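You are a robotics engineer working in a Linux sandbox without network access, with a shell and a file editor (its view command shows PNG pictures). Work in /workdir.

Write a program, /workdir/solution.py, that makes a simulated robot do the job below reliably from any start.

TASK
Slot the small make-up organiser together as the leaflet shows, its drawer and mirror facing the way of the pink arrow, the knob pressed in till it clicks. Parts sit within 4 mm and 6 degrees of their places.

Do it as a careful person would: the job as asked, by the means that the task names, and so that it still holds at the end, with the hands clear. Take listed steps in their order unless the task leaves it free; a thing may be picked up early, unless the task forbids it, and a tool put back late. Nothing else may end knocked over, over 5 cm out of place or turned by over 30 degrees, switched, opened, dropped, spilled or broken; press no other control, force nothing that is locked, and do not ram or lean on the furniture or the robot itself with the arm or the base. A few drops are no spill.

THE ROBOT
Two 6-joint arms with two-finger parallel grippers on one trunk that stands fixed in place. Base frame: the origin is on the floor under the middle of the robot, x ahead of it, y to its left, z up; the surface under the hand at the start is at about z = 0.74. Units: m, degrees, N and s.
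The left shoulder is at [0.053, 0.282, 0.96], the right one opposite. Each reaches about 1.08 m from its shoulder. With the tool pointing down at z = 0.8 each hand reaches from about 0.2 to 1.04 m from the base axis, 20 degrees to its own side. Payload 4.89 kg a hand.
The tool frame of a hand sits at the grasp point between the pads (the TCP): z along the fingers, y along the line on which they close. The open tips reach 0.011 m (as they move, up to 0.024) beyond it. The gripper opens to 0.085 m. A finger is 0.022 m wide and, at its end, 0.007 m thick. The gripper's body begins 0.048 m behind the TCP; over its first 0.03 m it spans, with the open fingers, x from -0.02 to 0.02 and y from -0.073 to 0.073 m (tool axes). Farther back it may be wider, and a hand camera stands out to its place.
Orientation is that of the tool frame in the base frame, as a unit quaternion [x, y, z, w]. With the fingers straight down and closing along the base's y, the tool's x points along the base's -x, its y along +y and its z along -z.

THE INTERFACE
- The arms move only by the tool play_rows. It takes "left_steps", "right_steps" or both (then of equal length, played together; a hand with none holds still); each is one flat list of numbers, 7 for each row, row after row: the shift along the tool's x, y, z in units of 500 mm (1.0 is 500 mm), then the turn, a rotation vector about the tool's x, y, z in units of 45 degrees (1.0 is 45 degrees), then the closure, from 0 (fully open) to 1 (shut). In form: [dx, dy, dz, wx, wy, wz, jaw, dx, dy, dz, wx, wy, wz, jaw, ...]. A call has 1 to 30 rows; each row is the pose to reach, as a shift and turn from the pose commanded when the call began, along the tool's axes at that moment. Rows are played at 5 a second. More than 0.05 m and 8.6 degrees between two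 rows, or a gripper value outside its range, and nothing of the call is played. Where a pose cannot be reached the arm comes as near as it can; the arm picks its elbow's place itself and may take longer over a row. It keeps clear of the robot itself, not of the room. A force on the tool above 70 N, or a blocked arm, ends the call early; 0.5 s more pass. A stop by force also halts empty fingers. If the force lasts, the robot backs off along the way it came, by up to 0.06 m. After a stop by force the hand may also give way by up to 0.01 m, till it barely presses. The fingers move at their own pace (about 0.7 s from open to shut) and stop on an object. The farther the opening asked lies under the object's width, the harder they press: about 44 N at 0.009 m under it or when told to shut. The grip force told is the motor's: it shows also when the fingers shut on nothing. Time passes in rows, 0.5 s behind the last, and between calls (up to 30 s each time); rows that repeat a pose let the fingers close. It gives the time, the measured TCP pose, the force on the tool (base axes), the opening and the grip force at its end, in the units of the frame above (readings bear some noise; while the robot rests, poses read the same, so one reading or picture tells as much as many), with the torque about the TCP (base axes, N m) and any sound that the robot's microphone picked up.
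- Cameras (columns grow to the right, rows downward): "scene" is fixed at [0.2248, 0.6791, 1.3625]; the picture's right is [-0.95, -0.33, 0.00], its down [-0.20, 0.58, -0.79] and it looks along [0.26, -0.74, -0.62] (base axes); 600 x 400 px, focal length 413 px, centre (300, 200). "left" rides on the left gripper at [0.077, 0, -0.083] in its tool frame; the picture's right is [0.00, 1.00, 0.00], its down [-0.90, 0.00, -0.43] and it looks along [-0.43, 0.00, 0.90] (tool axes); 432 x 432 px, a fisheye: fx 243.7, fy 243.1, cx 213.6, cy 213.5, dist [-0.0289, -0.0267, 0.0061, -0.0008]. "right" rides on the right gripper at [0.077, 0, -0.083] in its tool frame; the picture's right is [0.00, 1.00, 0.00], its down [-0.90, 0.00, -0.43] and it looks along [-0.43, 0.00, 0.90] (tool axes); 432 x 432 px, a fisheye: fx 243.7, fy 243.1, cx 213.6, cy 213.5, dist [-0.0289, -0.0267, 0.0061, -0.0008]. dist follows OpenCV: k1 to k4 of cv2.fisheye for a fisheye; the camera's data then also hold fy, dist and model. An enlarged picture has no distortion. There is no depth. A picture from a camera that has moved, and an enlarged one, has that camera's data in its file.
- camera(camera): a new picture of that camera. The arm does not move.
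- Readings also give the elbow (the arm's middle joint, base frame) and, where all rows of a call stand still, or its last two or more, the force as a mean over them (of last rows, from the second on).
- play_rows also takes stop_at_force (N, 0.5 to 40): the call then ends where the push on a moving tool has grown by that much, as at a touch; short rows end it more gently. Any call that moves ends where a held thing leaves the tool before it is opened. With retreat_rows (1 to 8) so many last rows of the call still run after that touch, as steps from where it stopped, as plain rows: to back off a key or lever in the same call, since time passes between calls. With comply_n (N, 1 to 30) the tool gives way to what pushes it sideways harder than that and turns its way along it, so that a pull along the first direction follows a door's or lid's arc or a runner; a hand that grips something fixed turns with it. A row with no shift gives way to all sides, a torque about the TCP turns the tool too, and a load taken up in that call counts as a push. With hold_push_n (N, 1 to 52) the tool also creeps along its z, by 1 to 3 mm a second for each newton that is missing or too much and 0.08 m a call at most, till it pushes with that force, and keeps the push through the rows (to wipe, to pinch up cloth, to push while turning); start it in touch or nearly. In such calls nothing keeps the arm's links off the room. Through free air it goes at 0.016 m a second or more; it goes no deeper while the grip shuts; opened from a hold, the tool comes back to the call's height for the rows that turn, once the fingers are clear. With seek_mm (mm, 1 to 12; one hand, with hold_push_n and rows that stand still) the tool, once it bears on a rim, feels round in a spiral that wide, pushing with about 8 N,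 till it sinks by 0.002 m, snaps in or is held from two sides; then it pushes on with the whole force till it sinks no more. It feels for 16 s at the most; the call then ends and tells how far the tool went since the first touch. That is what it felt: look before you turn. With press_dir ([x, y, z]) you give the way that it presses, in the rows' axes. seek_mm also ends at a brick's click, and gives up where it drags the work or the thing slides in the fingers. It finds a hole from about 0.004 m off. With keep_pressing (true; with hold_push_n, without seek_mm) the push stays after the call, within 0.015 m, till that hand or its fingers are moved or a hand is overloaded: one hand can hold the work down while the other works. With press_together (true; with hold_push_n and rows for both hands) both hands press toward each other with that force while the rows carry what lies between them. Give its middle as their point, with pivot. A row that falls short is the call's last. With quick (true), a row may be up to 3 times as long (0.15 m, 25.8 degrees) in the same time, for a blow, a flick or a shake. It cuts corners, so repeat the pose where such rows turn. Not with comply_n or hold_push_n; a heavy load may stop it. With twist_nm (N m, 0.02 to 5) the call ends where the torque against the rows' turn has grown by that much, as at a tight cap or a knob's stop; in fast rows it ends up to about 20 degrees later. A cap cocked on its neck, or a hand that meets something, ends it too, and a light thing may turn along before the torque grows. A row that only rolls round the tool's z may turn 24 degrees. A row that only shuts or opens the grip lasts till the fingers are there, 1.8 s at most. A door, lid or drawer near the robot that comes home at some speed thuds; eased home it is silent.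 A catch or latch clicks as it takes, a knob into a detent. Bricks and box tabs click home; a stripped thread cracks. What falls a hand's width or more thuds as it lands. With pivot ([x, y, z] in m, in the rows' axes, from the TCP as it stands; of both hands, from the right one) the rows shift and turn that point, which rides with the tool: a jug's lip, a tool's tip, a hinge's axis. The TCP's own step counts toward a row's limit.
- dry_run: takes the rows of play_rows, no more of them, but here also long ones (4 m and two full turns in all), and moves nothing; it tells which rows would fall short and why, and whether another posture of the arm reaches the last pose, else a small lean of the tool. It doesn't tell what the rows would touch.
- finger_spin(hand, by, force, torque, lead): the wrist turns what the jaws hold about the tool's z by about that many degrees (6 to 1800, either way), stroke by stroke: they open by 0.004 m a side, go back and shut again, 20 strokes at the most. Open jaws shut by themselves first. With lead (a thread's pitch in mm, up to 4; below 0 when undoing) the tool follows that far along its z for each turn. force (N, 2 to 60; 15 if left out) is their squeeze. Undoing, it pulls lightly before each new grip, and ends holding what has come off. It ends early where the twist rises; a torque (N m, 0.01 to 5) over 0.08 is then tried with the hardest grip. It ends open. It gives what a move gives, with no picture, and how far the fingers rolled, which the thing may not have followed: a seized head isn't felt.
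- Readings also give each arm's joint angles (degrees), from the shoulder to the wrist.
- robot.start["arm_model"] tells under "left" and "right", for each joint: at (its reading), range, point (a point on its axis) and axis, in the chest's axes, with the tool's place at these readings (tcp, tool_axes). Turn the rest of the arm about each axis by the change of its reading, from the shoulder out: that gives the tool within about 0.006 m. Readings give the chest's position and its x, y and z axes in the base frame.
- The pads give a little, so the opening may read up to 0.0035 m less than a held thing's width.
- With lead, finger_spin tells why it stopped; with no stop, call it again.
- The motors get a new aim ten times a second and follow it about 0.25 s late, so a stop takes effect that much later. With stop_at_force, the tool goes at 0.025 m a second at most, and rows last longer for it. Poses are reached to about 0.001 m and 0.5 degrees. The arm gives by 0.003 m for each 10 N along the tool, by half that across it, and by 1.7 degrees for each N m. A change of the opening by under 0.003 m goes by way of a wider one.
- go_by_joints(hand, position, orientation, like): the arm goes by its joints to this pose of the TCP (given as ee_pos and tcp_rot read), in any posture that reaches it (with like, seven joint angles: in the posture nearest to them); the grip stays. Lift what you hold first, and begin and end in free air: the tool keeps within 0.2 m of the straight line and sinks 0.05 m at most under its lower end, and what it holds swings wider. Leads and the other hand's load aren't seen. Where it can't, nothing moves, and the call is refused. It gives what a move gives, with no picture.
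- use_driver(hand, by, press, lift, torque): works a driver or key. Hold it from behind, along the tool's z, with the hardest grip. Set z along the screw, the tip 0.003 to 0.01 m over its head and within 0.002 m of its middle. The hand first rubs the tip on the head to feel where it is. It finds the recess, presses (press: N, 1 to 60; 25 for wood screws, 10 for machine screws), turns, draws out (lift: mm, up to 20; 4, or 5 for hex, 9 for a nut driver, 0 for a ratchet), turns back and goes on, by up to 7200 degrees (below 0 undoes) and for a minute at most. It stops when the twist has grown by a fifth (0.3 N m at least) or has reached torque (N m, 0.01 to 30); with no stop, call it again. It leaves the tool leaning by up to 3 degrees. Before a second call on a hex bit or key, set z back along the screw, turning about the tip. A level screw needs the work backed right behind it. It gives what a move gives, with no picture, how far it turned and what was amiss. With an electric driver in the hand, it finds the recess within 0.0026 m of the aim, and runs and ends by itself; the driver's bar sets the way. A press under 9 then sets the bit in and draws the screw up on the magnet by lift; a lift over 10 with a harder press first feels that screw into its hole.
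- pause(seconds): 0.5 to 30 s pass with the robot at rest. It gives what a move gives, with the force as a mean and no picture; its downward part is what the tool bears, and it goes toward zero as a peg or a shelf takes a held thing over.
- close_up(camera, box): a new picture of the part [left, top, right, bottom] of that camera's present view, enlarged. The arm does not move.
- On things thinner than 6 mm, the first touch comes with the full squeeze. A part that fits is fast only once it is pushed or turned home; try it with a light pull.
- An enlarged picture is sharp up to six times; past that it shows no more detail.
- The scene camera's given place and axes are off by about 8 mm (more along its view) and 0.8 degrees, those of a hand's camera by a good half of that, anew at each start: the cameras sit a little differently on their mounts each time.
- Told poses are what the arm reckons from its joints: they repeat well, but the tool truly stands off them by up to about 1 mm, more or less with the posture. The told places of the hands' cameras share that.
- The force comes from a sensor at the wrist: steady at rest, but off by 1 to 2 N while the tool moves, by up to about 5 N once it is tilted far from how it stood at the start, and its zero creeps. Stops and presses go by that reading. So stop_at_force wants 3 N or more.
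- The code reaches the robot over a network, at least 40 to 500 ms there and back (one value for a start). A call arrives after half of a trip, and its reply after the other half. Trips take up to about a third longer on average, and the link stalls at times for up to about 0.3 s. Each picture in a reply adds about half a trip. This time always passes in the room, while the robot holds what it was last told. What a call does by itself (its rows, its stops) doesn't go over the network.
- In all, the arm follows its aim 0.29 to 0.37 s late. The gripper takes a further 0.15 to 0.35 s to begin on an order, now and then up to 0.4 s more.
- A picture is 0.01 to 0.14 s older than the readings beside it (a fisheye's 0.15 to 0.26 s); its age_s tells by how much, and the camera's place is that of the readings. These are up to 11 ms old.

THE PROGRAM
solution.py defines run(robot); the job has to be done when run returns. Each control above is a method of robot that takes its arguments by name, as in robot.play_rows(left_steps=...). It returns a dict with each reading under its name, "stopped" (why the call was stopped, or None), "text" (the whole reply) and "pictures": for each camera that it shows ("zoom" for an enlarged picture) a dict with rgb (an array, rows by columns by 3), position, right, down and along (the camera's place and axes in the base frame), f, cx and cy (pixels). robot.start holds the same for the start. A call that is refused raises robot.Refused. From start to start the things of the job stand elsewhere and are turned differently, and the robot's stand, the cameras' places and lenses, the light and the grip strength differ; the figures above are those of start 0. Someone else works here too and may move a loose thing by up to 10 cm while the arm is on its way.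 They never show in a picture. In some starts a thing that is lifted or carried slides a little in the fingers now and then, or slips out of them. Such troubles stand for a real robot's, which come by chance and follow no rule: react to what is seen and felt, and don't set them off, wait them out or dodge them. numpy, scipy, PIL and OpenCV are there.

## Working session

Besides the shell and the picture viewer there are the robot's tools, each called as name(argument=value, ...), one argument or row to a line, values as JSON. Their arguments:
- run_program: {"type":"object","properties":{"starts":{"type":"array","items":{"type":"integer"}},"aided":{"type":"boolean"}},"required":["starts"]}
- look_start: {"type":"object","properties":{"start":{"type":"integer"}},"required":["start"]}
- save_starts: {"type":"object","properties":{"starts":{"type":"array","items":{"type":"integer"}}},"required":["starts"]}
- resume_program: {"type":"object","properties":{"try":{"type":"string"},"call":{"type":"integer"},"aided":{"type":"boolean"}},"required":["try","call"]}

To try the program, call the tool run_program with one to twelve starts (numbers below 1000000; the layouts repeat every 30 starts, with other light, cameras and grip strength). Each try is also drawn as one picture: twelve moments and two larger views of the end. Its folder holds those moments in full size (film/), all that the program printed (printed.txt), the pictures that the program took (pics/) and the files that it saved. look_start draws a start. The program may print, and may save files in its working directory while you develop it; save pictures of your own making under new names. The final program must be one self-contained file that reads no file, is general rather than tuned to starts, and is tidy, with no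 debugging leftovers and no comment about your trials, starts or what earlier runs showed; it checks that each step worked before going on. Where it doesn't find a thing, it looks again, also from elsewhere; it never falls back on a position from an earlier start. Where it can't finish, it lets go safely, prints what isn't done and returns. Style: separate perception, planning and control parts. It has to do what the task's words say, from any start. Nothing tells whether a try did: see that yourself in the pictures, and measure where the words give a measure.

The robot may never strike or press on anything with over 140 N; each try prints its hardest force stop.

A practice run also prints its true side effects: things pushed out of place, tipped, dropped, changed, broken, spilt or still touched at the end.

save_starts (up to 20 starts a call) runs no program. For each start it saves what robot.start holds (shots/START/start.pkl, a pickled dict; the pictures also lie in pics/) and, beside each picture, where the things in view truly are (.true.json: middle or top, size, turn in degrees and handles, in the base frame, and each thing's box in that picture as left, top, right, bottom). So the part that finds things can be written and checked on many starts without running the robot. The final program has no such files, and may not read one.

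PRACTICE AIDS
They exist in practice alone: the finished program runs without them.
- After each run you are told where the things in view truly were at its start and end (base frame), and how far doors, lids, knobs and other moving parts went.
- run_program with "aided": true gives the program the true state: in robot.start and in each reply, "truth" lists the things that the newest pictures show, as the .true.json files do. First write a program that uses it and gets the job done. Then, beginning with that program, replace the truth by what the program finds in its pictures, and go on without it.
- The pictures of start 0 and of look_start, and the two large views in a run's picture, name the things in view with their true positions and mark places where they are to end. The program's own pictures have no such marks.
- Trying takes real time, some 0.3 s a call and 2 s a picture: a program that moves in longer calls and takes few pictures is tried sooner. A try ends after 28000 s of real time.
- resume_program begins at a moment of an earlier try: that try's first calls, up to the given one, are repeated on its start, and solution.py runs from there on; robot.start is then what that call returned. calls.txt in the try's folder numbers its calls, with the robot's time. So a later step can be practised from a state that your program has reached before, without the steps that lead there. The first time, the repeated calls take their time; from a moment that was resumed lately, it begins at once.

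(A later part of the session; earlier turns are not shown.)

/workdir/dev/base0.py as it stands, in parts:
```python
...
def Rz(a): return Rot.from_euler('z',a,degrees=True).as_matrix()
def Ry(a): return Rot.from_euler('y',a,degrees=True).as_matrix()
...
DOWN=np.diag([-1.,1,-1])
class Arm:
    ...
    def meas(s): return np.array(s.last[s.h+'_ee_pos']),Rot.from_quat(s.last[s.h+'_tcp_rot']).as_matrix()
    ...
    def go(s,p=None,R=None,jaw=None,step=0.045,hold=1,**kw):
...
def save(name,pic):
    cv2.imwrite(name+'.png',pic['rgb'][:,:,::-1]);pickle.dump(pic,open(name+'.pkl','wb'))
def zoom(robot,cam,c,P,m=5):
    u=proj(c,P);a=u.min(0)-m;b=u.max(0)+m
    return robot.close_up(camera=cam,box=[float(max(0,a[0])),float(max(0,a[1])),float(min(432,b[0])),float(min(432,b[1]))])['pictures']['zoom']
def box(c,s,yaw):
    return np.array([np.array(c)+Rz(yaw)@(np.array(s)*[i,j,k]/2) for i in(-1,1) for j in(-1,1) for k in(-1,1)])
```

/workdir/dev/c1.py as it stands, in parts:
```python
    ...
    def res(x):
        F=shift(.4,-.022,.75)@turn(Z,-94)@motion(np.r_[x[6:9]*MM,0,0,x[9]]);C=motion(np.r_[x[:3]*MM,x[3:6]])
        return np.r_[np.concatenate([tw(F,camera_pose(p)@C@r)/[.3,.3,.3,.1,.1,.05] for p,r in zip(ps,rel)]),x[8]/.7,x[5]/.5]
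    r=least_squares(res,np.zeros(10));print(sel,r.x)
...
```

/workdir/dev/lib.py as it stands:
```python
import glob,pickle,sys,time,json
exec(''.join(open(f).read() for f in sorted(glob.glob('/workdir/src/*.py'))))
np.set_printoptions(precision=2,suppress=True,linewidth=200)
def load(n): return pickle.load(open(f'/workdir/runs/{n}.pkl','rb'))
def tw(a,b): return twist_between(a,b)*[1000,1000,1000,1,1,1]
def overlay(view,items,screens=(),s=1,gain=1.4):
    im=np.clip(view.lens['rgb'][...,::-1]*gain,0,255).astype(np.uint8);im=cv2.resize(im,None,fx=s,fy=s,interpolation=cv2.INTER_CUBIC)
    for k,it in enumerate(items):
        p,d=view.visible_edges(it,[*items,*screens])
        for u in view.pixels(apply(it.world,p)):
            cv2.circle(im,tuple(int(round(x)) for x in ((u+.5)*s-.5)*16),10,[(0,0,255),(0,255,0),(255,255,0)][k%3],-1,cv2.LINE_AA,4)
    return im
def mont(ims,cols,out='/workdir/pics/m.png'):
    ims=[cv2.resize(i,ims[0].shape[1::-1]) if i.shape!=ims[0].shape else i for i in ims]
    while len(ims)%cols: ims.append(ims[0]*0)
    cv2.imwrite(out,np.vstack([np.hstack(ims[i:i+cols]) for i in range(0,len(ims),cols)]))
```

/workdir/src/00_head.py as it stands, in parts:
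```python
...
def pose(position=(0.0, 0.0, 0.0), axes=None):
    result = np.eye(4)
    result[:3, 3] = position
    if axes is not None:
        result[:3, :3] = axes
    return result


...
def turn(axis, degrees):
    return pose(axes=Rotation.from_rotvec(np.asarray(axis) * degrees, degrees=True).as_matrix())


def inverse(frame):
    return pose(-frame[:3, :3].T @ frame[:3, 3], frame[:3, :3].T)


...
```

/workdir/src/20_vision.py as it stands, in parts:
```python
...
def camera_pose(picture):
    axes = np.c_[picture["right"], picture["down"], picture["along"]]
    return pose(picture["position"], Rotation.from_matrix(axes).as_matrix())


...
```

run_program(
  starts=[4,9,15,27,13,22,7,26],
  aided=true,
)

```text
start 4: the program ran to its end; ended at 7 s after 11 calls; force stops 0; side effects: none; picture: runs/007_start4/film.png
truly, at the start (base frame, m): white organiser floor middle [0.354, 0.045, 0.745], turned -1.0 degrees; low white side middle [0.43, 0.26, 0.789], turned -104.0 degrees; low white side middle [0.469, 0.251, 0.789], turned -104.0 degrees; tall white wall middle [0.508, 0.241, 0.82], turned -104.0 degrees; tall white wall middle [0.546, 0.232, 0.82], turned -104.0 degrees; pink pocket front middle [0.442, -0.215, 0.778], turned -91.0 degrees; lilac divider middle [0.518, -0.216, 0.789], turned -91.0 degrees; pink pocket front middle [0.48, -0.216, 0.778], turned -91.0 degrees; lilac divider middle [0.556, -0.217, 0.789], turned -91.0 degrees; long pink back middle [0.531, -0.016, 0.794], turned -94.0 degrees; small organiser drawer middle [0.303, -0.211, 0.762], turned -81.0 degrees; lilac drawer cover middle [0.286, 0.203, 0.752], turned -8.0 degrees; cat-ear mirror middle [0.404, -0.214, 0.779], turned -91.0 degrees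; gold drawer knob middle [0.316, -0.127, 0.751], turned 38.0 degrees; wide panel rack middle [0.488, 0.246, 0.754], turned -104.0 degrees; narrow panel rack middle [0.48, -0.216, 0.754], turned -91.0 degrees
truly, at the end (base frame, m): white organiser floor middle [0.354, 0.045, 0.745], turned -1.0 degrees; low white side middle [0.43, 0.26, 0.789], turned -104.0 degrees; low white side middle [0.469, 0.251, 0.789], turned -104.0 degrees; tall white wall middle [0.508, 0.241, 0.82], turned -104.0 degrees; tall white wall middle [0.546, 0.232, 0.82], turned -104.0 degrees; pink pocket front middle [0.442, -0.215, 0.778], turned -91.0 degrees; lilac divider middle [0.518, -0.216, 0.789], turned -91.0 degrees; pink pocket front middle [0.48, -0.216, 0.778], turned -91.0 degrees; lilac divider middle [0.556, -0.217, 0.789], turned -91.0 degrees; long pink back middle [0.531, -0.016, 0.794], turned -94.0 degrees; small organiser drawer middle [0.303, -0.211, 0.762], turned -81.0 degrees; lilac drawer cover middle [0.286, 0.203, 0.752], turned -8.0 degrees; cat-ear mirror middle [0.404, -0.214, 0.779], turned -91.0 degrees; gold drawer knob middle [0.316, -0.127, 0.751], turned 38.0 degrees; leaflet middle [0.712, -0.068, 0.873], turned -92.0 degrees; narrow panel rack middle [0.48, -0.216, 0.754], turned -91.0 degrees

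start 9: the program ran to its end; ended at 6 s after 11 calls; force stops 0; side effects: none; picture: runs/007_start9/film.png
truly, at the start (base frame, m): white organiser floor middle [0.413, -0.011, 0.745], turned -86.0 degrees; low white side middle [0.507, 0.233, 0.789], turned -97.0 degrees; low white side middle [0.547, 0.229, 0.789], turned -97.0 degrees; tall white wall middle [0.586, 0.224, 0.82], turned -97.0 degrees; tall white wall middle [0.626, 0.219, 0.82], turned -97.0 degrees; pink pocket front middle [0.439, -0.209, 0.778], turned -94.0 degrees; lilac divider middle [0.515, -0.214, 0.789], turned -94.0 degrees; pink pocket front middle [0.477, -0.212, 0.778], turned -94.0 degrees; lilac divider middle [0.553, -0.217, 0.789], turned -94.0 degrees; long pink back middle [0.571, -0.012, 0.794], turned -85.0 degrees; small organiser drawer middle [0.284, -0.225, 0.762], turned -83.0 degrees; lilac drawer cover middle [0.367, 0.197, 0.752], turned 87.0 degrees; cat-ear mirror middle [0.402, -0.206, 0.779], turned -94.0 degrees; gold drawer knob middle [0.322, -0.005, 0.752], turned -170.0 degrees; wide panel rack middle [0.567, 0.226, 0.754], turned -97.0 degrees; leaflet middle [0.768, -0.023, 0.873], turned -90.0 degrees
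truly, at the end (base frame, m): white organiser floor middle [0.413, -0.011, 0.745], turned -86.0 degrees; low white side middle [0.507, 0.233, 0.789], turned -97.0 degrees; low white side middle [0.547, 0.229, 0.789], turned -97.0 degrees; tall white wall middle [0.586, 0.224, 0.82], turned -97.0 degrees; tall white wall middle [0.626, 0.219, 0.82], turned -97.0 degrees; pink pocket front middle [0.439, -0.209, 0.778], turned -94.0 degrees; lilac divider middle [0.515, -0.214, 0.789], turned -94.0 degrees; pink pocket front middle [0.477, -0.212, 0.778], turned -94.0 degrees; lilac divider middle [0.553, -0.217, 0.789], turned -94.0 degrees; long pink back middle [0.571, -0.012, 0.794], turned -85.0 degrees; small organiser drawer middle [0.284, -0.225, 0.762], turned -83.0 degrees; lilac drawer cover middle [0.367, 0.197, 0.752], turned 87.0 degrees; cat-ear mirror middle [0.402, -0.206, 0.779], turned -94.0 degrees; gold drawer knob middle [0.322, -0.005, 0.752], turned -170.0 degrees; wide panel rack middle [0.567, 0.226, 0.754], turned -97.0 degrees; narrow panel rack middle [0.477, -0.212, 0.754], turned -94.0 degrees

start 15: the program ran to its end; ended at 4 s after 11 calls; force stops 0; side effects: none; picture: runs/007_start15/film.png
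truly, at the start (base frame, m): white organiser floor middle [0.399, 0.039, 0.745], turned -90.0 degrees; low white side middle [0.463, 0.263, 0.789], turned -78.0 degrees; low white side middle [0.502, 0.272, 0.789], turned -78.0 degrees; tall white wall middle [0.541, 0.28, 0.82], turned -78.0 degrees; tall white wall middle [0.58, 0.288, 0.82], turned -78.0 degrees; pink pocket front middle [0.461, -0.163, 0.778], turned -88.0 degrees; lilac divider middle [0.537, -0.161, 0.789], turned -88.0 degrees; pink pocket front middle [0.499, -0.162, 0.778], turned -88.0 degrees; lilac divider middle [0.575, -0.16, 0.789], turned -88.0 degrees; long pink back middle [0.568, 0.03, 0.794], turned -114.0 degrees; small organiser drawer middle [0.321, -0.154, 0.762], turned -101.0 degrees; lilac drawer cover middle [0.284, 0.277, 0.752], turned 132.0 degrees; cat-ear mirror middle [0.423, -0.164, 0.779], turned -88.0 degrees; gold drawer knob middle [0.505, 0.076, 0.751], turned -155.0 degrees; wide panel rack middle [0.522, 0.276, 0.754], turned -78.0 degrees; long panel rack middle [0.568, 0.03, 0.752], turned -114.0 degrees
truly, at the end (base frame, m): white organiser floor middle [0.399, 0.039, 0.745], turned -90.0 degrees; low white side middle [0.463, 0.263, 0.789], turned -78.0 degrees; low white side middle [0.502, 0.272, 0.789], turned -78.0 degrees; tall white wall middle [0.541, 0.28, 0.82], turned -78.0 degrees; tall white wall middle [0.58, 0.288, 0.82], turned -78.0 degrees; pink pocket front middle [0.461, -0.163, 0.778], turned -88.0 degrees; lilac divider middle [0.537, -0.161, 0.789], turned -88.0 degrees; pink pocket front middle [0.499, -0.162, 0.778], turned -88.0 degrees; lilac divider middle [0.575, -0.16, 0.789], turned -88.0 degrees; long pink back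 middle [0.568, 0.03, 0.794], turned -114.0 degrees; small organiser drawer middle [0.321, -0.154, 0.762], turned -101.0 degrees; lilac drawer cover middle [0.284, 0.277, 0.752], turned 132.0 degrees; cat-ear mirror middle [0.423, -0.164, 0.779], turned -88.0 degrees; gold drawer knob middle [0.505, 0.076, 0.751], turned -155.0 degrees; narrow panel rack middle [0.499, -0.162, 0.754], turned -88.0 degrees; wide panel rack middle [0.522, 0.276, 0.754], turned -78.0 degrees

start 27: the program ran to its end; ended at 6 s after 11 calls; force stops 0; side effects: none; picture: runs/007_start27/film.png
truly, at the start (base frame, m): white organiser floor middle [0.406, 0.017, 0.745], turned -91.0 degrees; low white side middle [0.419, 0.232, 0.789], turned -94.0 degrees; low white side middle [0.459, 0.229, 0.789], turned -94.0 degrees; tall white wall middle [0.499, 0.226, 0.82], turned -94.0 degrees; tall white wall middle [0.539, 0.223, 0.82], turned -94.0 degrees; pink pocket front middle [0.456, -0.221, 0.778], turned -89.0 degrees; lilac divider middle [0.532, -0.22, 0.789], turned -89.0 degrees; pink pocket front middle [0.494, -0.221, 0.778], turned -89.0 degrees; lilac divider middle [0.57, -0.22, 0.789], turned -89.0 degrees; long pink back middle [0.564, -0.036, 0.794], turned -105.0 degrees; small organiser drawer middle [0.288, -0.213, 0.762], turned -88.0 degrees; lilac drawer cover middle [0.303, 0.226, 0.752], turned 174.0 degrees; cat-ear mirror middle [0.418, -0.222, 0.779], turned -89.0 degrees; gold drawer knob middle [0.368, 0.06, 0.757], turned -28.0 degrees; leaflet middle [0.743, 0.009, 0.873], turned -91.0 degrees; narrow panel rack middle [0.494, -0.221, 0.754], turned -89.0 degrees
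truly, at the end (base frame, m): white organiser floor middle [0.406, 0.017, 0.745], turned -91.0 degrees; low white side middle [0.419, 0.232, 0.789], turned -94.0 degrees; low white side middle [0.459, 0.229, 0.789], turned -94.0 degrees; tall white wall middle [0.499, 0.226, 0.82], turned -94.0 degrees; tall white wall middle [0.539, 0.223, 0.82], turned -94.0 degrees; pink pocket front middle [0.456, -0.221, 0.778], turned -89.0 degrees; lilac divider middle [0.532, -0.22, 0.789], turned -89.0 degrees; pink pocket front middle [0.494, -0.221, 0.778], turned -89.0 degrees; lilac divider middle [0.57, -0.22, 0.789], turned -89.0 degrees; long pink back middle [0.564, -0.036, 0.794], turned -105.0 degrees; small organiser drawer middle [0.288, -0.213, 0.762], turned -88.0 degrees; lilac drawer cover middle [0.303, 0.226, 0.752], turned 174.0 degrees; cat-ear mirror middle [0.418, -0.222, 0.779], turned -89.0 degrees; gold drawer knob middle [0.368, 0.06, 0.757], turned -28.0 degrees; narrow panel rack middle [0.494, -0.221, 0.754], turned -89.0 degrees; wide panel rack middle [0.479, 0.227, 0.754], turned -94.0 degrees

start 13: the program ran to its end; ended at 4 s after 11 calls; force stops 0; side effects: none; picture: runs/007_start13/film.png
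truly, at the start (base frame, m): white organiser floor middle [0.488, 0.034, 0.745], turned -90.0 degrees; low white side middle [0.507, 0.291, 0.789], turned -85.0 degrees; low white side middle [0.547, 0.294, 0.789], turned -85.0 degrees; tall white wall middle [0.587, 0.298, 0.82], turned -85.0 degrees; tall white wall middle [0.626, 0.301, 0.82], turned -85.0 degrees; pink pocket front middle [0.599, -0.165, 0.778], turned -96.0 degrees; lilac divider middle [0.675, -0.172, 0.789], turned -96.0 degrees; pink pocket front middle [0.637, -0.169, 0.778], turned -96.0 degrees; lilac divider middle [0.713, -0.176, 0.789], turned -96.0 degrees; long pink back middle [0.667, 0.075, 0.794], turned -71.0 degrees; small organiser drawer middle [0.425, -0.169, 0.762], turned -106.0 degrees; lilac drawer cover middle [0.397, 0.264, 0.752], turned -12.0 degrees; cat-ear mirror middle [0.561, -0.161, 0.779], turned -96.0 degrees; gold drawer knob middle [0.352, 0.1, 0.751], turned 144.0 degrees; narrow panel rack middle [0.637, -0.169, 0.754], turned -96.0 degrees; wide panel rack middle [0.567, 0.296, 0.754], turned -85.0 degrees
truly, at the end (base frame, m): white organiser floor middle [0.488, 0.034, 0.745], turned -90.0 degrees; low white side middle [0.507, 0.291, 0.789], turned -85.0 degrees; low white side middle [0.547, 0.294, 0.789], turned -85.0 degrees; tall white wall middle [0.587, 0.298, 0.82], turned -85.0 degrees; tall white wall middle [0.626, 0.301, 0.82], turned -85.0 degrees; pink pocket front middle [0.599, -0.165, 0.778], turned -96.0 degrees; lilac divider middle [0.675, -0.172, 0.789], turned -96.0 degrees; pink pocket front middle [0.637, -0.169, 0.778], turned -96.0 degrees; lilac divider middle [0.713, -0.176, 0.789], turned -96.0 degrees; long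 pink back middle [0.667, 0.075, 0.794], turned -71.0 degrees; small organiser drawer middle [0.425, -0.169, 0.762], turned -106.0 degrees; lilac drawer cover middle [0.397, 0.264, 0.752], turned -12.0 degrees; cat-ear mirror middle [0.561, -0.161, 0.779], turned -96.0 degrees; gold drawer knob middle [0.352, 0.1, 0.751], turned 144.0 degrees; narrow panel rack middle [0.637, -0.169, 0.754], turned -96.0 degrees; wide panel rack middle [0.567, 0.296, 0.754], turned -85.0 degrees

start 22: the program ran to its end; ended at 4 s after 11 calls; force stops 0; side effects: none; picture: runs/007_start22/film.png
truly, at the start (base frame, m): white organiser floor middle [0.454, 0.055, 0.745], turned -93.0 degrees; low white side middle [0.456, 0.279, 0.789], turned -91.0 degrees; low white side middle [0.496, 0.279, 0.789], turned -91.0 degrees; tall white wall middle [0.536, 0.279, 0.82], turned -91.0 degrees; tall white wall middle [0.576, 0.278, 0.82], turned -91.0 degrees; pink pocket front middle [0.486, -0.168, 0.778], turned -84.0 degrees; lilac divider middle [0.562, -0.161, 0.789], turned -84.0 degrees; pink pocket front middle [0.524, -0.165, 0.778], turned -84.0 degrees; lilac divider middle [0.6, -0.157, 0.789], turned -84.0 degrees; long pink back middle [0.614, 0.041, 0.794], turned -88.0 degrees; small organiser drawer middle [0.347, -0.181, 0.762], turned -95.0 degrees; lilac drawer cover middle [0.349, 0.338, 0.752], turned -168.0 degrees; cat-ear mirror middle [0.448, -0.172, 0.779], turned -84.0 degrees; gold drawer knob middle [0.559, 0.042, 0.751], turned 103.0 degrees; narrow panel rack middle [0.524, -0.165, 0.754], turned -84.0 degrees; wide panel rack middle [0.516, 0.279, 0.754], turned -91.0 degrees
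truly, at the end (base frame, m): white organiser floor middle [0.454, 0.055, 0.745], turned -93.0 degrees; low white side middle [0.456, 0.279, 0.789], turned -91.0 degrees; low white side middle [0.496, 0.279, 0.789], turned -91.0 degrees; tall white wall middle [0.536, 0.279, 0.82], turned -91.0 degrees; tall white wall middle [0.576, 0.278, 0.82], turned -91.0 degrees; pink pocket front middle [0.486, -0.168, 0.778], turned -84.0 degrees; lilac divider middle [0.562, -0.161, 0.789], turned -84.0 degrees; pink pocket front middle [0.524, -0.165, 0.778], turned -84.0 degrees; lilac divider middle [0.6, -0.157, 0.789], turned -84.0 degrees; long pink back middle [0.614, 0.041, 0.794], turned -88.0 degrees; small organiser drawer middle [0.347, -0.181, 0.762], turned -95.0 degrees; lilac drawer cover middle [0.349, 0.338, 0.752], turned -168.0 degrees; cat-ear mirror middle [0.448, -0.172, 0.779], turned -84.0 degrees; gold drawer knob middle [0.559, 0.042, 0.751], turned 103.0 degrees; narrow panel rack middle [0.524, -0.165, 0.754], turned -84.0 degrees; wide panel rack middle [0.516, 0.279, 0.754], turned -91.0 degrees

start 7: the program ran to its end; ended at 4 s after 11 calls; force stops 0; side effects: none; picture: runs/007_start7/film.png
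truly, at the start (base frame, m): white organiser floor middle [0.414, -0.121, 0.745], turned -98.0 degrees; low white side middle [0.427, 0.139, 0.789], turned -83.0 degrees; low white side middle [0.466, 0.144, 0.789], turned -83.0 degrees; tall white wall middle [0.506, 0.149, 0.82], turned -83.0 degrees; tall white wall middle [0.546, 0.154, 0.82], turned -83.0 degrees; pink pocket front middle [0.45, -0.322, 0.778], turned -87.0 degrees; lilac divider middle [0.526, -0.318, 0.789], turned -87.0 degrees; pink pocket front middle [0.488, -0.32, 0.778], turned -87.0 degrees; lilac divider middle [0.564, -0.316, 0.789], turned -87.0 degrees; long pink back middle [0.553, -0.099, 0.794], turned -94.0 degrees; small organiser drawer middle [0.304, -0.326, 0.762], turned -76.0 degrees; lilac drawer cover middle [0.301, 0.18, 0.752], turned -151.0 degrees; cat-ear mirror middle [0.412, -0.323, 0.779], turned -87.0 degrees; gold drawer knob middle [0.42, 0.031, 0.751], turned 127.0 degrees; leaflet middle [0.727, -0.072, 0.873], turned -87.0 degrees; narrow panel rack middle [0.488, -0.32, 0.754], turned -87.0 degrees
truly, at the end (base frame, m): white organiser floor middle [0.414, -0.121, 0.745], turned -98.0 degrees; low white side middle [0.427, 0.139, 0.789], turned -83.0 degrees; low white side middle [0.466, 0.144, 0.789], turned -83.0 degrees; tall white wall middle [0.506, 0.149, 0.82], turned -83.0 degrees; tall white wall middle [0.546, 0.154, 0.82], turned -83.0 degrees; pink pocket front middle [0.45, -0.322, 0.778], turned -87.0 degrees; lilac divider middle [0.526, -0.318, 0.789], turned -87.0 degrees; pink pocket front middle [0.488, -0.32, 0.778], turned -87.0 degrees; lilac divider middle [0.564, -0.316, 0.789], turned -87.0 degrees; long pink back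 middle [0.553, -0.099, 0.794], turned -94.0 degrees; small organiser drawer middle [0.304, -0.326, 0.762], turned -76.0 degrees; lilac drawer cover middle [0.301, 0.18, 0.752], turned -151.0 degrees; cat-ear mirror middle [0.412, -0.323, 0.779], turned -87.0 degrees; gold drawer knob middle [0.42, 0.031, 0.751], turned 127.0 degrees; leaflet middle [0.727, -0.072, 0.873], turned -87.0 degrees; wide panel rack middle [0.486, 0.146, 0.754], turned -83.0 degrees

start 26: the program ran to its end; ended at 5 s after 11 calls; force stops 0; side effects: none; picture: runs/007_start26/film.png
truly, at the start (base frame, m): white organiser floor middle [0.536, -0.105, 0.745], turned -89.0 degrees; low white side middle [0.529, 0.114, 0.789], turned -85.0 degrees; low white side middle [0.569, 0.118, 0.789], turned -85.0 degrees; tall white wall middle [0.609, 0.122, 0.82], turned -85.0 degrees; tall white wall middle [0.649, 0.125, 0.82], turned -85.0 degrees; pink pocket front middle [0.559, -0.316, 0.778], turned -97.0 degrees; lilac divider middle [0.635, -0.325, 0.789], turned -97.0 degrees; pink pocket front middle [0.597, -0.321, 0.778], turned -97.0 degrees; lilac divider middle [0.672, -0.33, 0.789], turned -97.0 degrees; long pink back middle [0.678, -0.13, 0.794], turned -100.0 degrees; small organiser drawer middle [0.414, -0.309, 0.762], turned -76.0 degrees; lilac drawer cover middle [0.413, 0.13, 0.752], turned -67.0 degrees; cat-ear mirror middle [0.521, -0.312, 0.779], turned -97.0 degrees; gold drawer knob middle [0.383, 0.002, 0.751], turned 18.0 degrees; wide panel rack middle [0.589, 0.12, 0.754], turned -85.0 degrees; narrow panel rack middle [0.597, -0.321, 0.754], turned -97.0 degrees
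truly, at the end (base frame, m): white organiser floor middle [0.536, -0.105, 0.745], turned -89.0 degrees; low white side middle [0.529, 0.114, 0.789], turned -85.0 degrees; low white side middle [0.569, 0.118, 0.789], turned -85.0 degrees; tall white wall middle [0.609, 0.122, 0.82], turned -85.0 degrees; tall white wall middle [0.649, 0.125, 0.82], turned -85.0 degrees; pink pocket front middle [0.559, -0.316, 0.778], turned -97.0 degrees; lilac divider middle [0.635, -0.325, 0.789], turned -97.0 degrees; pink pocket front middle [0.597, -0.321, 0.778], turned -97.0 degrees; lilac divider middle [0.672, -0.33, 0.789], turned -97.0 degrees; long pink back middle [0.678, -0.13, 0.794], turned -100.0 degrees; small organiser drawer middle [0.414, -0.309, 0.762], turned -76.0 degrees; lilac drawer cover middle [0.413, 0.13, 0.752], turned -67.0 degrees; cat-ear mirror middle [0.521, -0.312, 0.779], turned -97.0 degrees; gold drawer knob middle [0.383, 0.002, 0.751], turned 18.0 degrees; wide panel rack middle [0.589, 0.12, 0.754], turned -85.0 degrees; narrow panel rack middle [0.597, -0.321, 0.754], turned -97.0 degrees
```

```bash
cd /workdir; cat > dev/s0.py <<'E'
exec(open('/workdir/dev/lib.py').read())
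ims=[]
for f in sorted(glob.glob('runs/*/log.pkl')):
    L=pickle.load(open(f,'rb'));print(f,np.array(L['t'])%10000)
    ims+=[np.clip(L[k]['rgb'][...,::-1]*1.4,0,255).astype(np.uint8) for k in('left','right','gold drawer knob')]
print(L['keys'],[t for t in L['truth'] if 'rack' in t['name'] or 'holder' in t['name']])
mont([ims[i] for i in (0,1,21,22,2,5,8,11,14,17,20,23)],4)
E
python3 dev/s0.py
```

```text
runs/007_start13/log.pkl [6322.43 6325.83 6340.59]
runs/007_start15/log.pkl [6371.4  6374.39 6385.35]
runs/007_start22/log.pkl [6322.38 6325.22 6339.19]
runs/007_start26/log.pkl [6322.16 6326.62 6341.4 ]
runs/007_start27/log.pkl [6372.07 6375.15 6387.19]
runs/007_start4/log.pkl [6371.31 6374.33 6386.97]
runs/007_start7/log.pkl [6322.48 6326.26 6340.7 ]
runs/007_start9/log.pkl [6373.39 6376.78 6388.67]
['stopped', 'text', 'taken', 'truth', 'pictures'] [{'name': 'wide panel rack', 'centre': [0.567, 0.226, 0.754], 'size': [0.136, 0.16, 0.028], 'yaw': -97.0, 'tilt': 0, 'foot_top_z': [0.74, 0.768]}, {'name': 'narrow panel rack', 'centre': [0.477, -0.212, 0.754], 'size': [0.084, 0.192, 0.028], 'yaw': -94.0, 'tilt': 0, 'foot_top_z': [0.74, 0.768]}]
```

View /workdir/pics/m.png

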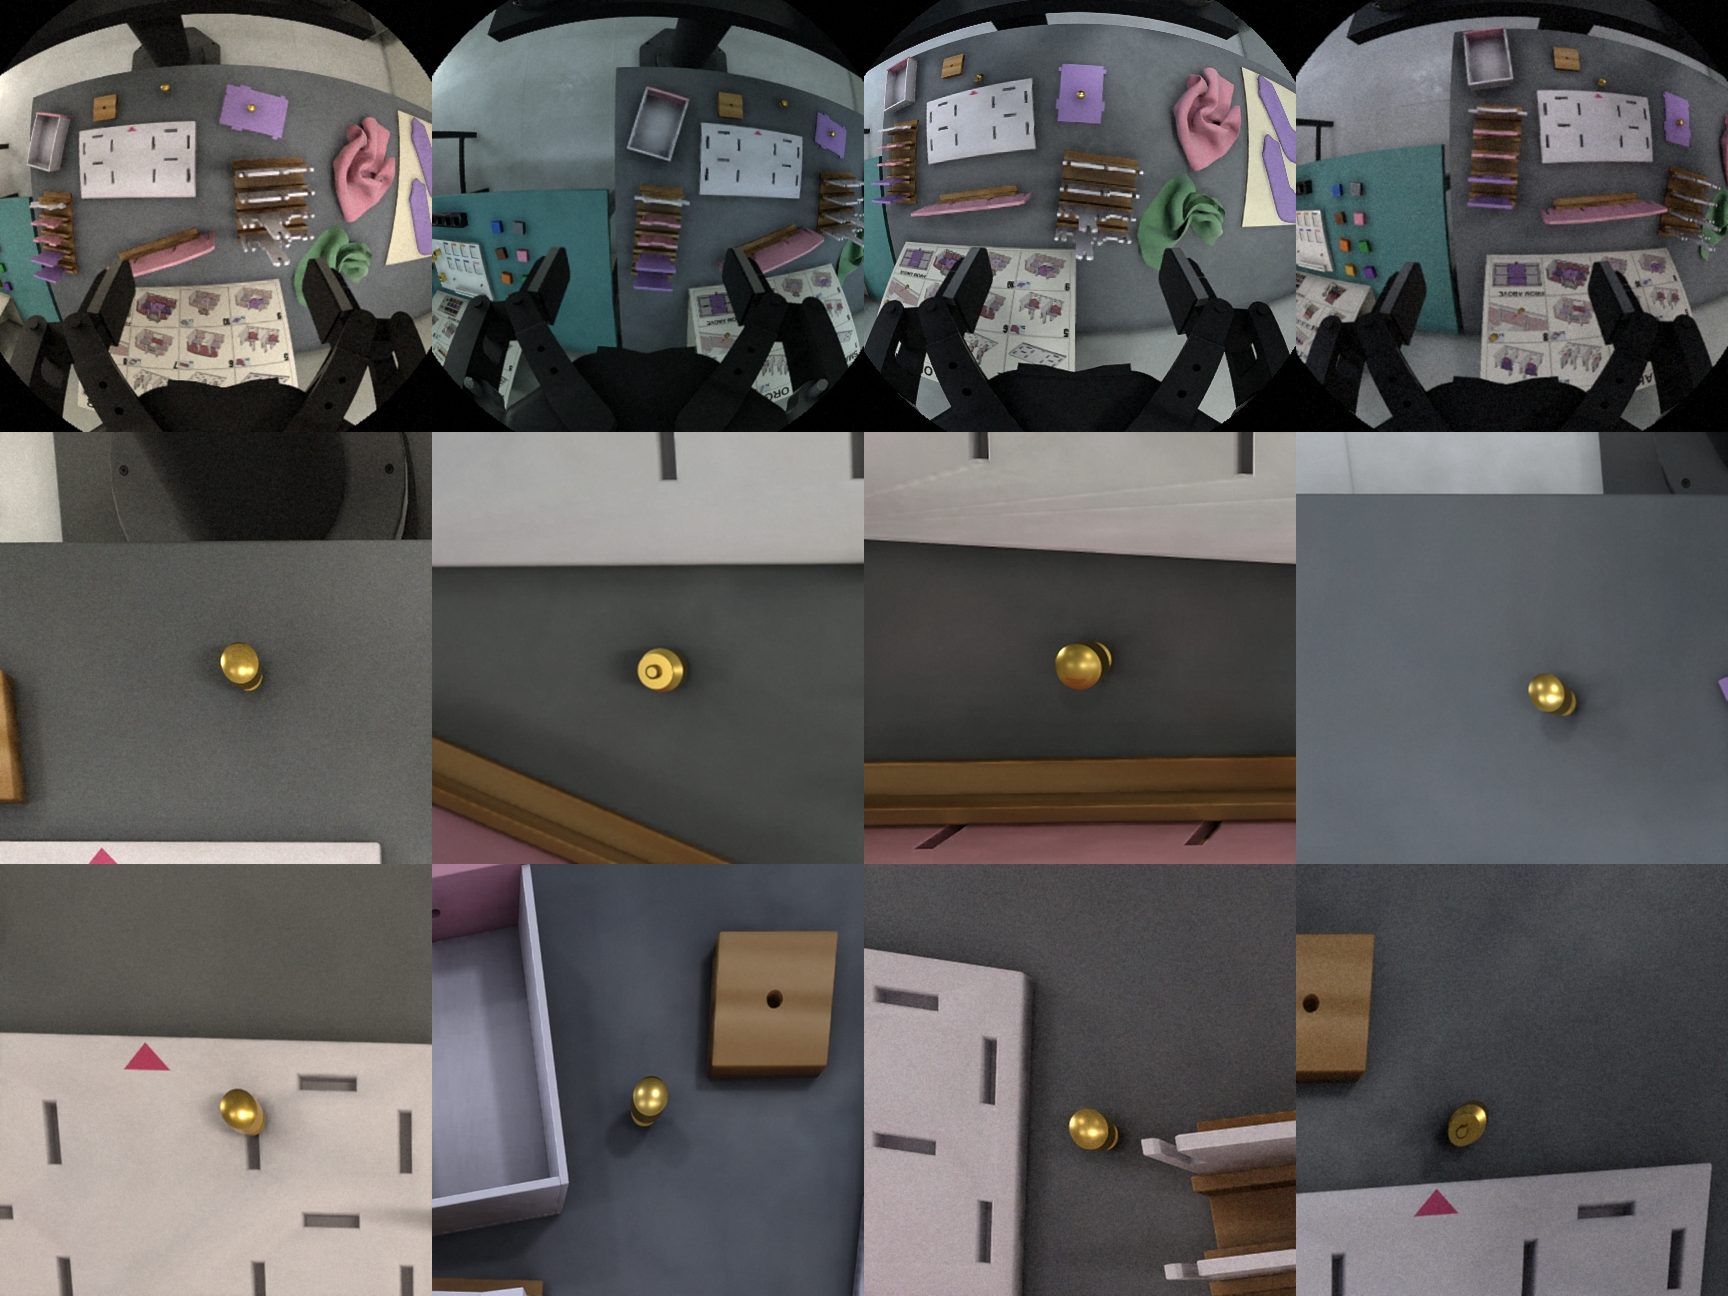

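```bash
cd /workdir
cat > dev/c3.py <<'E'
exec(open('/workdir/dev/lib.py').read())
N=pose((.077,0,-.083),np.c_[Y,[-.9033,0,-.429],[-.429,0,.9033]])@turn(X,-.05)
for n in [f'cal_{h}{k}' for h in('left','right') for k in range(6)]+['fl11','own1','own3','own9','face1','face3','own5','face5']:
    p=load('006_start0/'+n);P=camera_pose(p)@inverse(N);C=pose(*p['cmd']);T=pose(*p['tcp'])
    f=lambda a,b:np.r_[(b[:3,3]-a[:3,3])*1000,Rotation.from_matrix(b[:3,:3]@a[:3,:3].T).as_rotvec(degrees=True)]
    print(n,'tcp-cmd',f(C,T),'pic-cmd',f(C,P),'pic-tcp',f(T,P))
for s in range(6):
    d=pickle.load(open(f'shots/{s}/start.pkl','rb'))
    for h in('left','right'):
        P=camera_pose(d['pictures'][h])@inverse(N);m=d['arm_model'][h]
        print(s,h,(P[:3,3]-d[h+'_ee_pos'])*1000,(np.array(m['tcp'])@np.array(d['chest axes'])+d['chest position']-d[h+'_ee_pos'])*1000,tw(pose(axes=np.array(m['tool_axes']).T),P)[3:],tw(pose(axes=np.array(m['tool_axes'])),P)[3:])
E
python3 dev/c3.py
```

```text
cal_left0 tcp-cmd [-0.28 -0.8  -0.47  0.05 -0.04  0.22] pic-cmd [-0.16 -0.03 -0.43  0.03 -0.01  0.19] pic-tcp [ 0.12  0.77  0.04 -0.02  0.03 -0.04]
cal_left1 tcp-cmd [-0.   -0.4   0.15 -0.11  0.11  0.11] pic-cmd [ 0.14  0.55 -0.09 -0.2   0.18  0.1 ] pic-tcp [ 0.14  0.95 -0.24 -0.08  0.06 -0.01]
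cal_left2 tcp-cmd [ 0.4  -0.9  -0.35  0.16 -0.16 -0.08] pic-cmd [ 0.12  0.   -0.56  0.14 -0.1  -0.05] pic-tcp [-0.28  0.9  -0.21 -0.02  0.06  0.03]
cal_left3 tcp-cmd [-0.1  -0.5  -0.35 -0.08  0.24 -0.  ] pic-cmd [-0.43  0.09 -0.36 -0.22  0.29  0.06] pic-tcp [-0.33  0.59 -0.01 -0.14  0.05  0.06]
cal_left4 tcp-cmd [ 0.24 -0.44 -0.18 -0.08  0.22 -0.08] pic-cmd [ 0.27  0.2  -0.16 -0.13  0.23 -0.01] pic-tcp [ 0.03  0.64  0.02 -0.05  0.01  0.07]
cal_left5 tcp-cmd [ 0.74 -0.66  0.12  0.16  0.01 -0.02] pic-cmd [ 0.66  0.18  0.12  0.08  0.08 -0.02] pic-tcp [-0.08  0.84 -0.01 -0.08  0.07 -0.01]
cal_right0 tcp-cmd [-0.08 -0.1  -0.87 -0.16 -0.18 -0.2 ] pic-cmd [-0.12 -0.19  0.11 -0.25 -0.08 -0.2 ] pic-tcp [-0.04 -0.09  0.99 -0.09  0.1  -0.  ]
cal_right1 tcp-cmd [ 0.2  -0.3  -0.05  0.23 -0.   -0.11] pic-cmd [-0.04 -0.3   0.92  0.1   0.02 -0.11] pic-tcp [-0.24 -0.    0.97 -0.13  0.02  0.  ]
cal_right2 tcp-cmd [ 0.7   0.   -0.05  0.    0.16 -0.08] pic-cmd [ 0.3   0.08  0.74 -0.01  0.27 -0.06] pic-tcp [-0.4   0.08  0.79 -0.01  0.11  0.02]
cal_right3 tcp-cmd [-0.1   0.   -0.65 -0.24  0.08  0.16] pic-cmd [-0.22 -0.13  0.45 -0.37  0.19  0.19] pic-tcp [-0.12 -0.13  1.1  -0.12  0.11  0.03]
cal_right4 tcp-cmd [-0.06 -0.14 -0.28  0.01 -0.2   0.15] pic-cmd [ 0.08 -0.36  0.6  -0.15 -0.1   0.06] pic-tcp [ 0.14 -0.22  0.88 -0.16  0.1  -0.08]
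cal_right5 tcp-cmd [ 0.24 -0.36 -0.08  0.05 -0.05 -0.16] pic-cmd [-0.22 -0.39  0.69 -0.04 -0.02 -0.12] pic-tcp [-0.46 -0.03  0.77 -0.09  0.03  0.04]
fl11 tcp-cmd [-0.28 -0.8  -0.47  0.05 -0.04  0.22] pic-cmd [-0.04  0.06 -0.33  0.02 -0.02  0.19] pic-tcp [ 0.24  0.86  0.14 -0.03  0.03 -0.03]
own1 tcp-cmd [ 0.   -0.9  -0.1  -0.11  0.11  0.11] pic-cmd [ 0.2  -0.23 -0.39 -0.16  0.14  0.22] pic-tcp [ 0.2   0.67 -0.29 -0.04  0.03  0.11]
own3 tcp-cmd [-0.4  -0.4   0.4   0.11 -0.    0.  ] pic-cmd [-0.19 -0.05  0.51  0.02 -0.01  0.02] pic-tcp [ 0.21  0.35  0.11 -0.1  -0.01  0.02]
own9 tcp-cmd [-0.5  -0.4   0.3   0.23 -0.23 -0.46] pic-cmd [-0.43  0.21  0.36  0.11 -0.12 -0.41] pic-tcp [ 0.07  0.61  0.06 -0.12  0.11  0.05]
face1 tcp-cmd [-0.2  -0.22 -0.76 -0.09 -0.18 -0.02] pic-cmd [-0.31  0.03  0.24 -0.14 -0.11 -0.03] pic-tcp [-0.11  0.25  1.   -0.06  0.07 -0.01]
face3 tcp-cmd [ 0.1  -0.22 -0.26 -0.09 -0.18 -0.02] pic-cmd [-0.41 -0.15  0.87 -0.18 -0.13 -0.03] pic-tcp [-0.51  0.07  1.13 -0.09  0.05 -0.02]
own5 tcp-cmd [-0.4  -0.9  -0.4   0.   -0.46 -0.23] pic-cmd [-0.64 -0.91  0.23 -0.09 -0.32 -0.14] pic-tcp [-0.24 -0.01  0.63 -0.09  0.14  0.09]
face5 tcp-cmd [-0.1  -0.48  0.14  0.15 -0.2  -0.16] pic-cmd [-0.12  0.14  0.58  0.02 -0.1  -0.14] pic-tcp [-0.02  0.63  0.43 -0.14  0.1   0.02]
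0 left [-0.19  0.38 -0.18] [-0.1  -0.23 -0.2 ] [ 0.08  0.05 -0.04] [ 0.08  0.07 -0.04]
0 right [-0.29 -0.    0.71] [-0.07  0.13 -0.2 ] [ 0.07  0.03 -0.05] [ 0.07 -0.05 -0.05]
1 left [-0.18 -0.78  0.02] [-0.07 -0.09  0.1 ] [-0.06  0.05  0.04] [-0.06  0.07  0.04]
1 right [0.37 0.11 0.85] [0.05 0.05 0.1 ] [-0.06  0.02  0.01] [-0.06 -0.39  0.01]
2 left [-0.51  0.02  0.  ] [-0.3 -0.1  0.1] [0.06 0.05 0.11] [0.06 0.1  0.11]
2 right [-0.22 -0.2   0.69] [-0.2  0.1 -0. ] [0.06 0.04 0.11] [0.06 0.12 0.11]
3 left [ 0.27 -0.83 -0.13] [0.07 0.09 0.  ] [-0.03  0.05 -0.06] [-0.03 -0.02 -0.06]
3 right [ 0.27 -0.13  0.77] [ 0.12 -0.07  0.  ] [-0.04  0.04 -0.05] [-0.04 -0.   -0.05]
4 left [0.49 0.33 0.19] [-0.46 -0.08  0.2 ] [-0.02 -0.05  0.09] [-0.02 -0.08  0.09]
4 right [0.22 0.04 0.51] [-0.08 -0.09  0.1 ] [-0.02 -0.04  0.07] [-0.02 -0.13  0.07]
5 left [-0.01 -0.53  0.09] [-0.2  0.1  0.1] [-0.03 -0.01 -0.03] [-0.03  0.02 -0.03]
5 right [0.37 0.16 1.07] [0.  0.  0.2] [-0.06 -0.02 -0.01] [-0.06  0.06 -0.01]
```

```bash
cd /workdir; sed -i 's/camera_pose(p)@C@r/(pose(*p["tcp"])@pose((.077,0,-.083),np.c_[Y,[-.9033,0,-.429],[-.429,0,.9033]]))@C@r/; s/for sel in .*/for sel in ([0,1,2,3,4,5],):/' dev/c1.py; python3 dev/c1.py | grep -v -E '^(left|right|\[array)'
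cat dev/base0.py > solution.py; cat >> solution.py <<'E'
CAMP=np.array([.077,0,-.083]);CAMA=np.array([-.43,0,.903])
np.set_printoptions(precision=2,suppress=True,linewidth=200)
def run(robot):
    L=Arm(robot,'left');A=Arm(robot,'right')
    T=robot.start.get('truth')
    def shot(A,name,P,m=5):
        Rm=A.meas()[1];pm=A.meas()[0];c0=robot.start['pictures'][A.h]
        c=dict(c0,position=pm+Rm@CAMP,along=Rm@CAMA,right=Rm[:,1],down=Rm@[-.903,0,-.43])
        z=zoom(robot,A.h,c,P,m);z['tcp']=A.meas();z['other']=L.meas();save(name,z)
    def extra(r): return [l for l in r['text'].split('\n') if not l.startswith(('left_','right_','t:','chest')) and 'joints allow' not in l]
    def look(name,c,s,yaw,tilt,d):
        Rm=Rz(yaw)@Ry(tilt)@DOWN;r=A.go(np.array(c)-Rm@CAMA*d-Rm@CAMP,Rm,hold=2);print(name,extra(r));shot(A,name,box(c,s,0))
    def err(n): p,Rm=A.meas();print(n,(p-A.p)*1000,Rot.from_matrix(Rm@A.R.T).as_rotvec(degrees=True),A.last['right_force'],A.last['t'])
    L.go([.45,.3,1.05],Rz(-90)@DOWN,jaw=.7,hold=2);print(L.last['left_opening'])
    look('grip_a',[.45,.3,1.13],[.05,.25,.25],70,-60,.45)
    L.go([.45,.3,1.05],Rz(0)@DOWN,jaw=.7,hold=2);shot(A,'grip_b',box([.42,.3,1.13],[.2,.05,.25],0))
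    A.go([.4,-.05,1.0],DOWN)
    A.go([.4,-.05,.82],DOWN,hold=0);err('fast');A.last=robot.pause(seconds=.5);err('p');A.last=robot.pause(seconds=.5);err('p')
    for d in [(0,.3,0)]*3+[(0,-.3,0)]*3+[(0,0,-3)]*2+[(.3,0,0)]*2+[(0,0,3),(0,0,-3),(0,0,-3)]:
        A.go(A.p+np.array(d)/1000,hold=0);err(d)
    A.go([.4,-.05,.84],jaw=1,hold=3);A.go([.31,-.02,.80]);A.go([.31,-.02,.7665]);err('low')
    for k in range(4):
        r=A.go([.318+k*.002,-.02,.7665],step=.002,hold=2);err('push')
    A.go([.31,-.02,.7665]);A.go([.36,-.02,.85]);A.go([.36,-.02,.78]);r=A.go([.36,-.02,.765],step=.002,stop_at_force=5);print(r['right_ee_pos'],r['right_force'],extra(r))
    A.go([.36,-.02,.87],jaw=0)
    K=[.263,.011,.7515]
    look('knob_a',K,[.024,.024,.024],90,-25,.2)
    look('knob_b',K,[.024,.024,.024],90,-52,.22)
    look('cover_a',[.291,.236,.75],[.04,.04,.03],90,-52,.44)
    look('holder',[.276,-.075,.746],[.06,.06,.02],60,-15,.25)
    look('drawer_a',[.31,-.211,.76],[.13,.09,.05],0,0,.25)
    look('drawer_b',[.31,-.211,.76],[.13,.09,.05],-80,-30,.25)
    look('drawer_c',[.255,-.205,.76],[.02,.08,.05],-50,-30,.2)
    A.go([.4,-.05,1.0])
    look('narrow_a',[.486,-.229,.77],[.2,.09,.07],-90,-30,.3)
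    look('long_a',[.55,-.011,.76],[.07,.2,.04],100,-25,.35)
    look('long_b',[.55,-.011,.76],[.07,.2,.04],10,-10,.3)
    look('wide_a',[.506,.213,.77],[.17,.14,.06],86,-25,.33)
E
```

```text
[0, 1, 2, 3, 4, 5] [-1.17  5.35 16.54  0.02  0.28 -0.18  0.26 -0.21 -0.34  0.08]
[[ 0.19  0.04 -0.24  0.    0.    0.06]
 [ 0.08  0.11  0.07 -0.12  0.08  0.02]
 [ 0.2  -0.18  0.01 -0.02  0.12 -0.01]
 [-0.19 -0.09 -0.02 -0.1  -0.09 -0.02]
 [-0.08  0.04  0.07 -0.1  -0.04 -0.04]
 [-0.2   0.07  0.04 -0.17  0.06 -0.01]]
[0, 1, 2, 3, 4, 5] [-1.35  1.89  1.41 -0.15 -0.02  0.04  0.16  0.12 -0.47 -0.1 ]
[[-0.    0.12 -0.18  0.05 -0.02 -0.01]
 [-0.13 -0.13  0.1  -0.06  0.08  0.04]
 [ 0.16  0.08  0.06  0.12  0.07 -0.04]
 [-0.   -0.04 -0.14 -0.01 -0.02 -0.02]
 [ 0.09 -0.04  0.06 -0.04  0.02  0.07]
 [-0.12  0.01  0.02 -0.1   0.02 -0.04]]
```

run_program(
  starts=[0],
  aided=true,
)

```text
start 0: the program ran to its end; ended at 78 s after 57 calls; force stops 0; side effects: none; picture: runs/008_start0/film.png
truly, at the start (base frame, m): white organiser floor middle [0.4, -0.022, 0.745], turned -94.0 degrees; low white side middle [0.446, 0.217, 0.789], turned -94.0 degrees; low white side middle [0.486, 0.214, 0.789], turned -94.0 degrees; tall white wall middle [0.526, 0.211, 0.82], turned -94.0 degrees; tall white wall middle [0.566, 0.208, 0.82], turned -94.0 degrees; pink pocket front middle [0.448, -0.229, 0.778], turned -91.0 degrees; lilac divider middle [0.524, -0.23, 0.789], turned -91.0 degrees; pink pocket front middle [0.486, -0.229, 0.778], turned -91.0 degrees; lilac divider middle [0.562, -0.23, 0.789], turned -91.0 degrees; long pink back middle [0.55, -0.011, 0.794], turned -79.0 degrees; small organiser drawer middle [0.31, -0.211, 0.762], turned -96.0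 degrees; lilac drawer cover middle [0.291, 0.236, 0.752], turned -158.0 degrees; cat-ear mirror middle [0.41, -0.228, 0.779], turned -91.0 degrees; gold drawer knob middle [0.263, 0.011, 0.751], turned -94.0 degrees; leaflet middle [0.75, 0.048, 0.873], turned -99.0 degrees; wide panel rack middle [0.506, 0.213, 0.754], turned -94.0 degrees
truly, at the end (base frame, m): white organiser floor middle [0.405, -0.023, 0.745], turned -94.0 degrees; low white side middle [0.446, 0.217, 0.789], turned -94.0 degrees; low white side middle [0.486, 0.214, 0.789], turned -94.0 degrees; tall white wall middle [0.526, 0.211, 0.82], turned -94.0 degrees; tall white wall middle [0.566, 0.208, 0.82], turned -94.0 degrees; pink pocket front middle [0.448, -0.229, 0.778], turned -91.0 degrees; lilac divider middle [0.524, -0.23, 0.789], turned -91.0 degrees; pink pocket front middle [0.486, -0.229, 0.778], turned -91.0 degrees; lilac divider middle [0.562, -0.23, 0.789], turned -91.0 degrees; long pink back middle [0.55, -0.011, 0.794], turned -79.0 degrees; small organiser drawer middle [0.31, -0.211, 0.762], turned -96.0 degrees; lilac drawer cover middle [0.291, 0.236, 0.752], turned -158.0 degrees; cat-ear mirror middle [0.41, -0.228, 0.779], turned -91.0 degrees; gold drawer knob middle [0.263, 0.011, 0.751], turned -94.0 degrees; narrow panel rack middle [0.486, -0.229, 0.754], turned -91.0 degrees; long panel rack middle [0.55, -0.011, 0.752], turned -79.0 degrees
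0.0252
grip_a []
fast [-0.2 -0.1 -0.8] [-0.23 -0.    0.11] [0.6, -0.5, 0.0] 15.1
p [-0.1 -0.2 -0.8] [-0.11 -0.11  0.11] [0.5, -0.4, 0.2] 16.2
p [-0.1 -0.2 -0.8] [-0.11 -0.11  0.11] [0.6, -0.1, -0.1] 17.4
(0, 0.3, 0) [-0.1 -0.5 -0.8] [-0.11 -0.11  0.11] [0.6, -0.7, 0.1] 18.3
(0, 0.3, 0) [-0.1 -0.8 -0.8] [-0.11 -0.11  0.11] [1.1, -0.1, -0.1] 19.3
(0, 0.3, 0) [ 0.2  0.1 -0.5] [-0.11 -0.11  0.11] [0.6, -0.7, -0.1] 20.2
(0, -0.3, 0) [ 0.3  0.3 -0.4] [-0.11 -0.11  0.11] [0.8, -1.0, 0.1] 21.2
(0, -0.3, 0) [ 0.2  0.6 -0.5] [-0.11 -0.11  0.11] [0.9, -0.7, 0.2] 22.2
(0, -0.3, 0) [ 0.7 -0.2 -0.7] [-0.11 -0.11  0.11] [0.8, -0.8, 0.2] 23.1
(0, 0, -3) [-0.1 -0.3 -0.8] [-0.11 -0.23  0.11] [0.2, -0.4, 0.6] 24.1
(0, 0, -3) [ 0.3 -0.3 -0.8] [-0.11 -0.11  0.11] [0.0, 0.0, 1.1] 25.1
(0.3, 0, 0) [-0.1 -0.3 -0.7] [-0.11 -0.11  0.11] [0.0, -0.2, 0.6] 26.0
(0.3, 0, 0) [ 0.2 -0.1 -0.5] [-0.11 -0.11  0.11] [0.3, -0.1, 0.3] 27.0
(0, 0, 3) [ 0.2 -0.1 -0.2] [-0.11 -0.11  0.11] [0.0, -0.1, 0.0] 27.9
(0, 0, -3) [ 0.3 -0.3 -0.4] [-0.11 -0.11  0.11] [0.4, -0.6, -0.3] 28.9
(0, 0, -3) [ 0.2 -0.2 -0.6] [-0.11 -0.11  0.11] [0.0, -0.8, 0.1] 29.9
low [-0.6 -0.1 -0.1] [ 0.   -0.23  0.11] [0.6, -0.6, 0.4] 34.2
push [ 0.2 -0.6 -0.4] [ 0.   -0.23  0.11] [0.1, -0.5, -0.1] 36.3
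push [0.  0.2 0. ] [ 0.   -0.23  0.11] [-0.3, -0.9, 0.1] 37.9
push [-0.1  0.   0. ] [ 0.   -0.23  0.11] [-0.4, -0.8, 0.3] 39.5
push [ 0.1 -0.5 -0.2] [ 0.   -0.23  0.11] [-0.1, -0.5, 0.2] 41.0
stopped stopped in row 6 (right hand): the force on the tool changed by as much as was asked; the commanded pose now lies on the row's line, as far along as the tool got
[0.3602, -0.02, 0.774] [0.4, -0.1, 0.1] ["stopped in row 6 (right hand): the force on the tool changed by as much as was asked; the commanded pose now lies on the row's line, as far along as the tool got"]
knob_a []
knob_b ["right hand out of reach, approached as far as the arm can: row 3 (row 3: the arm would meet the robot's body; short by 0.011 m and 5.0 degrees)"]
cover_a []
holder []
drawer_a []
drawer_b []
drawer_c []
narrow_a []
long_a ['right hand out of reach, approached as far as the arm can: row 7 (row 7: joint 6 at its end (1 is at the shoulder); short by 0.004 m and 9.0 degrees)']
long_b ['right hand out of reach, approached as far as the arm can: row 1 (row 1: joint 6 at its end (1 is at the shoulder); short by 0.014 m and 8.0 degrees)']
wide_a []
```

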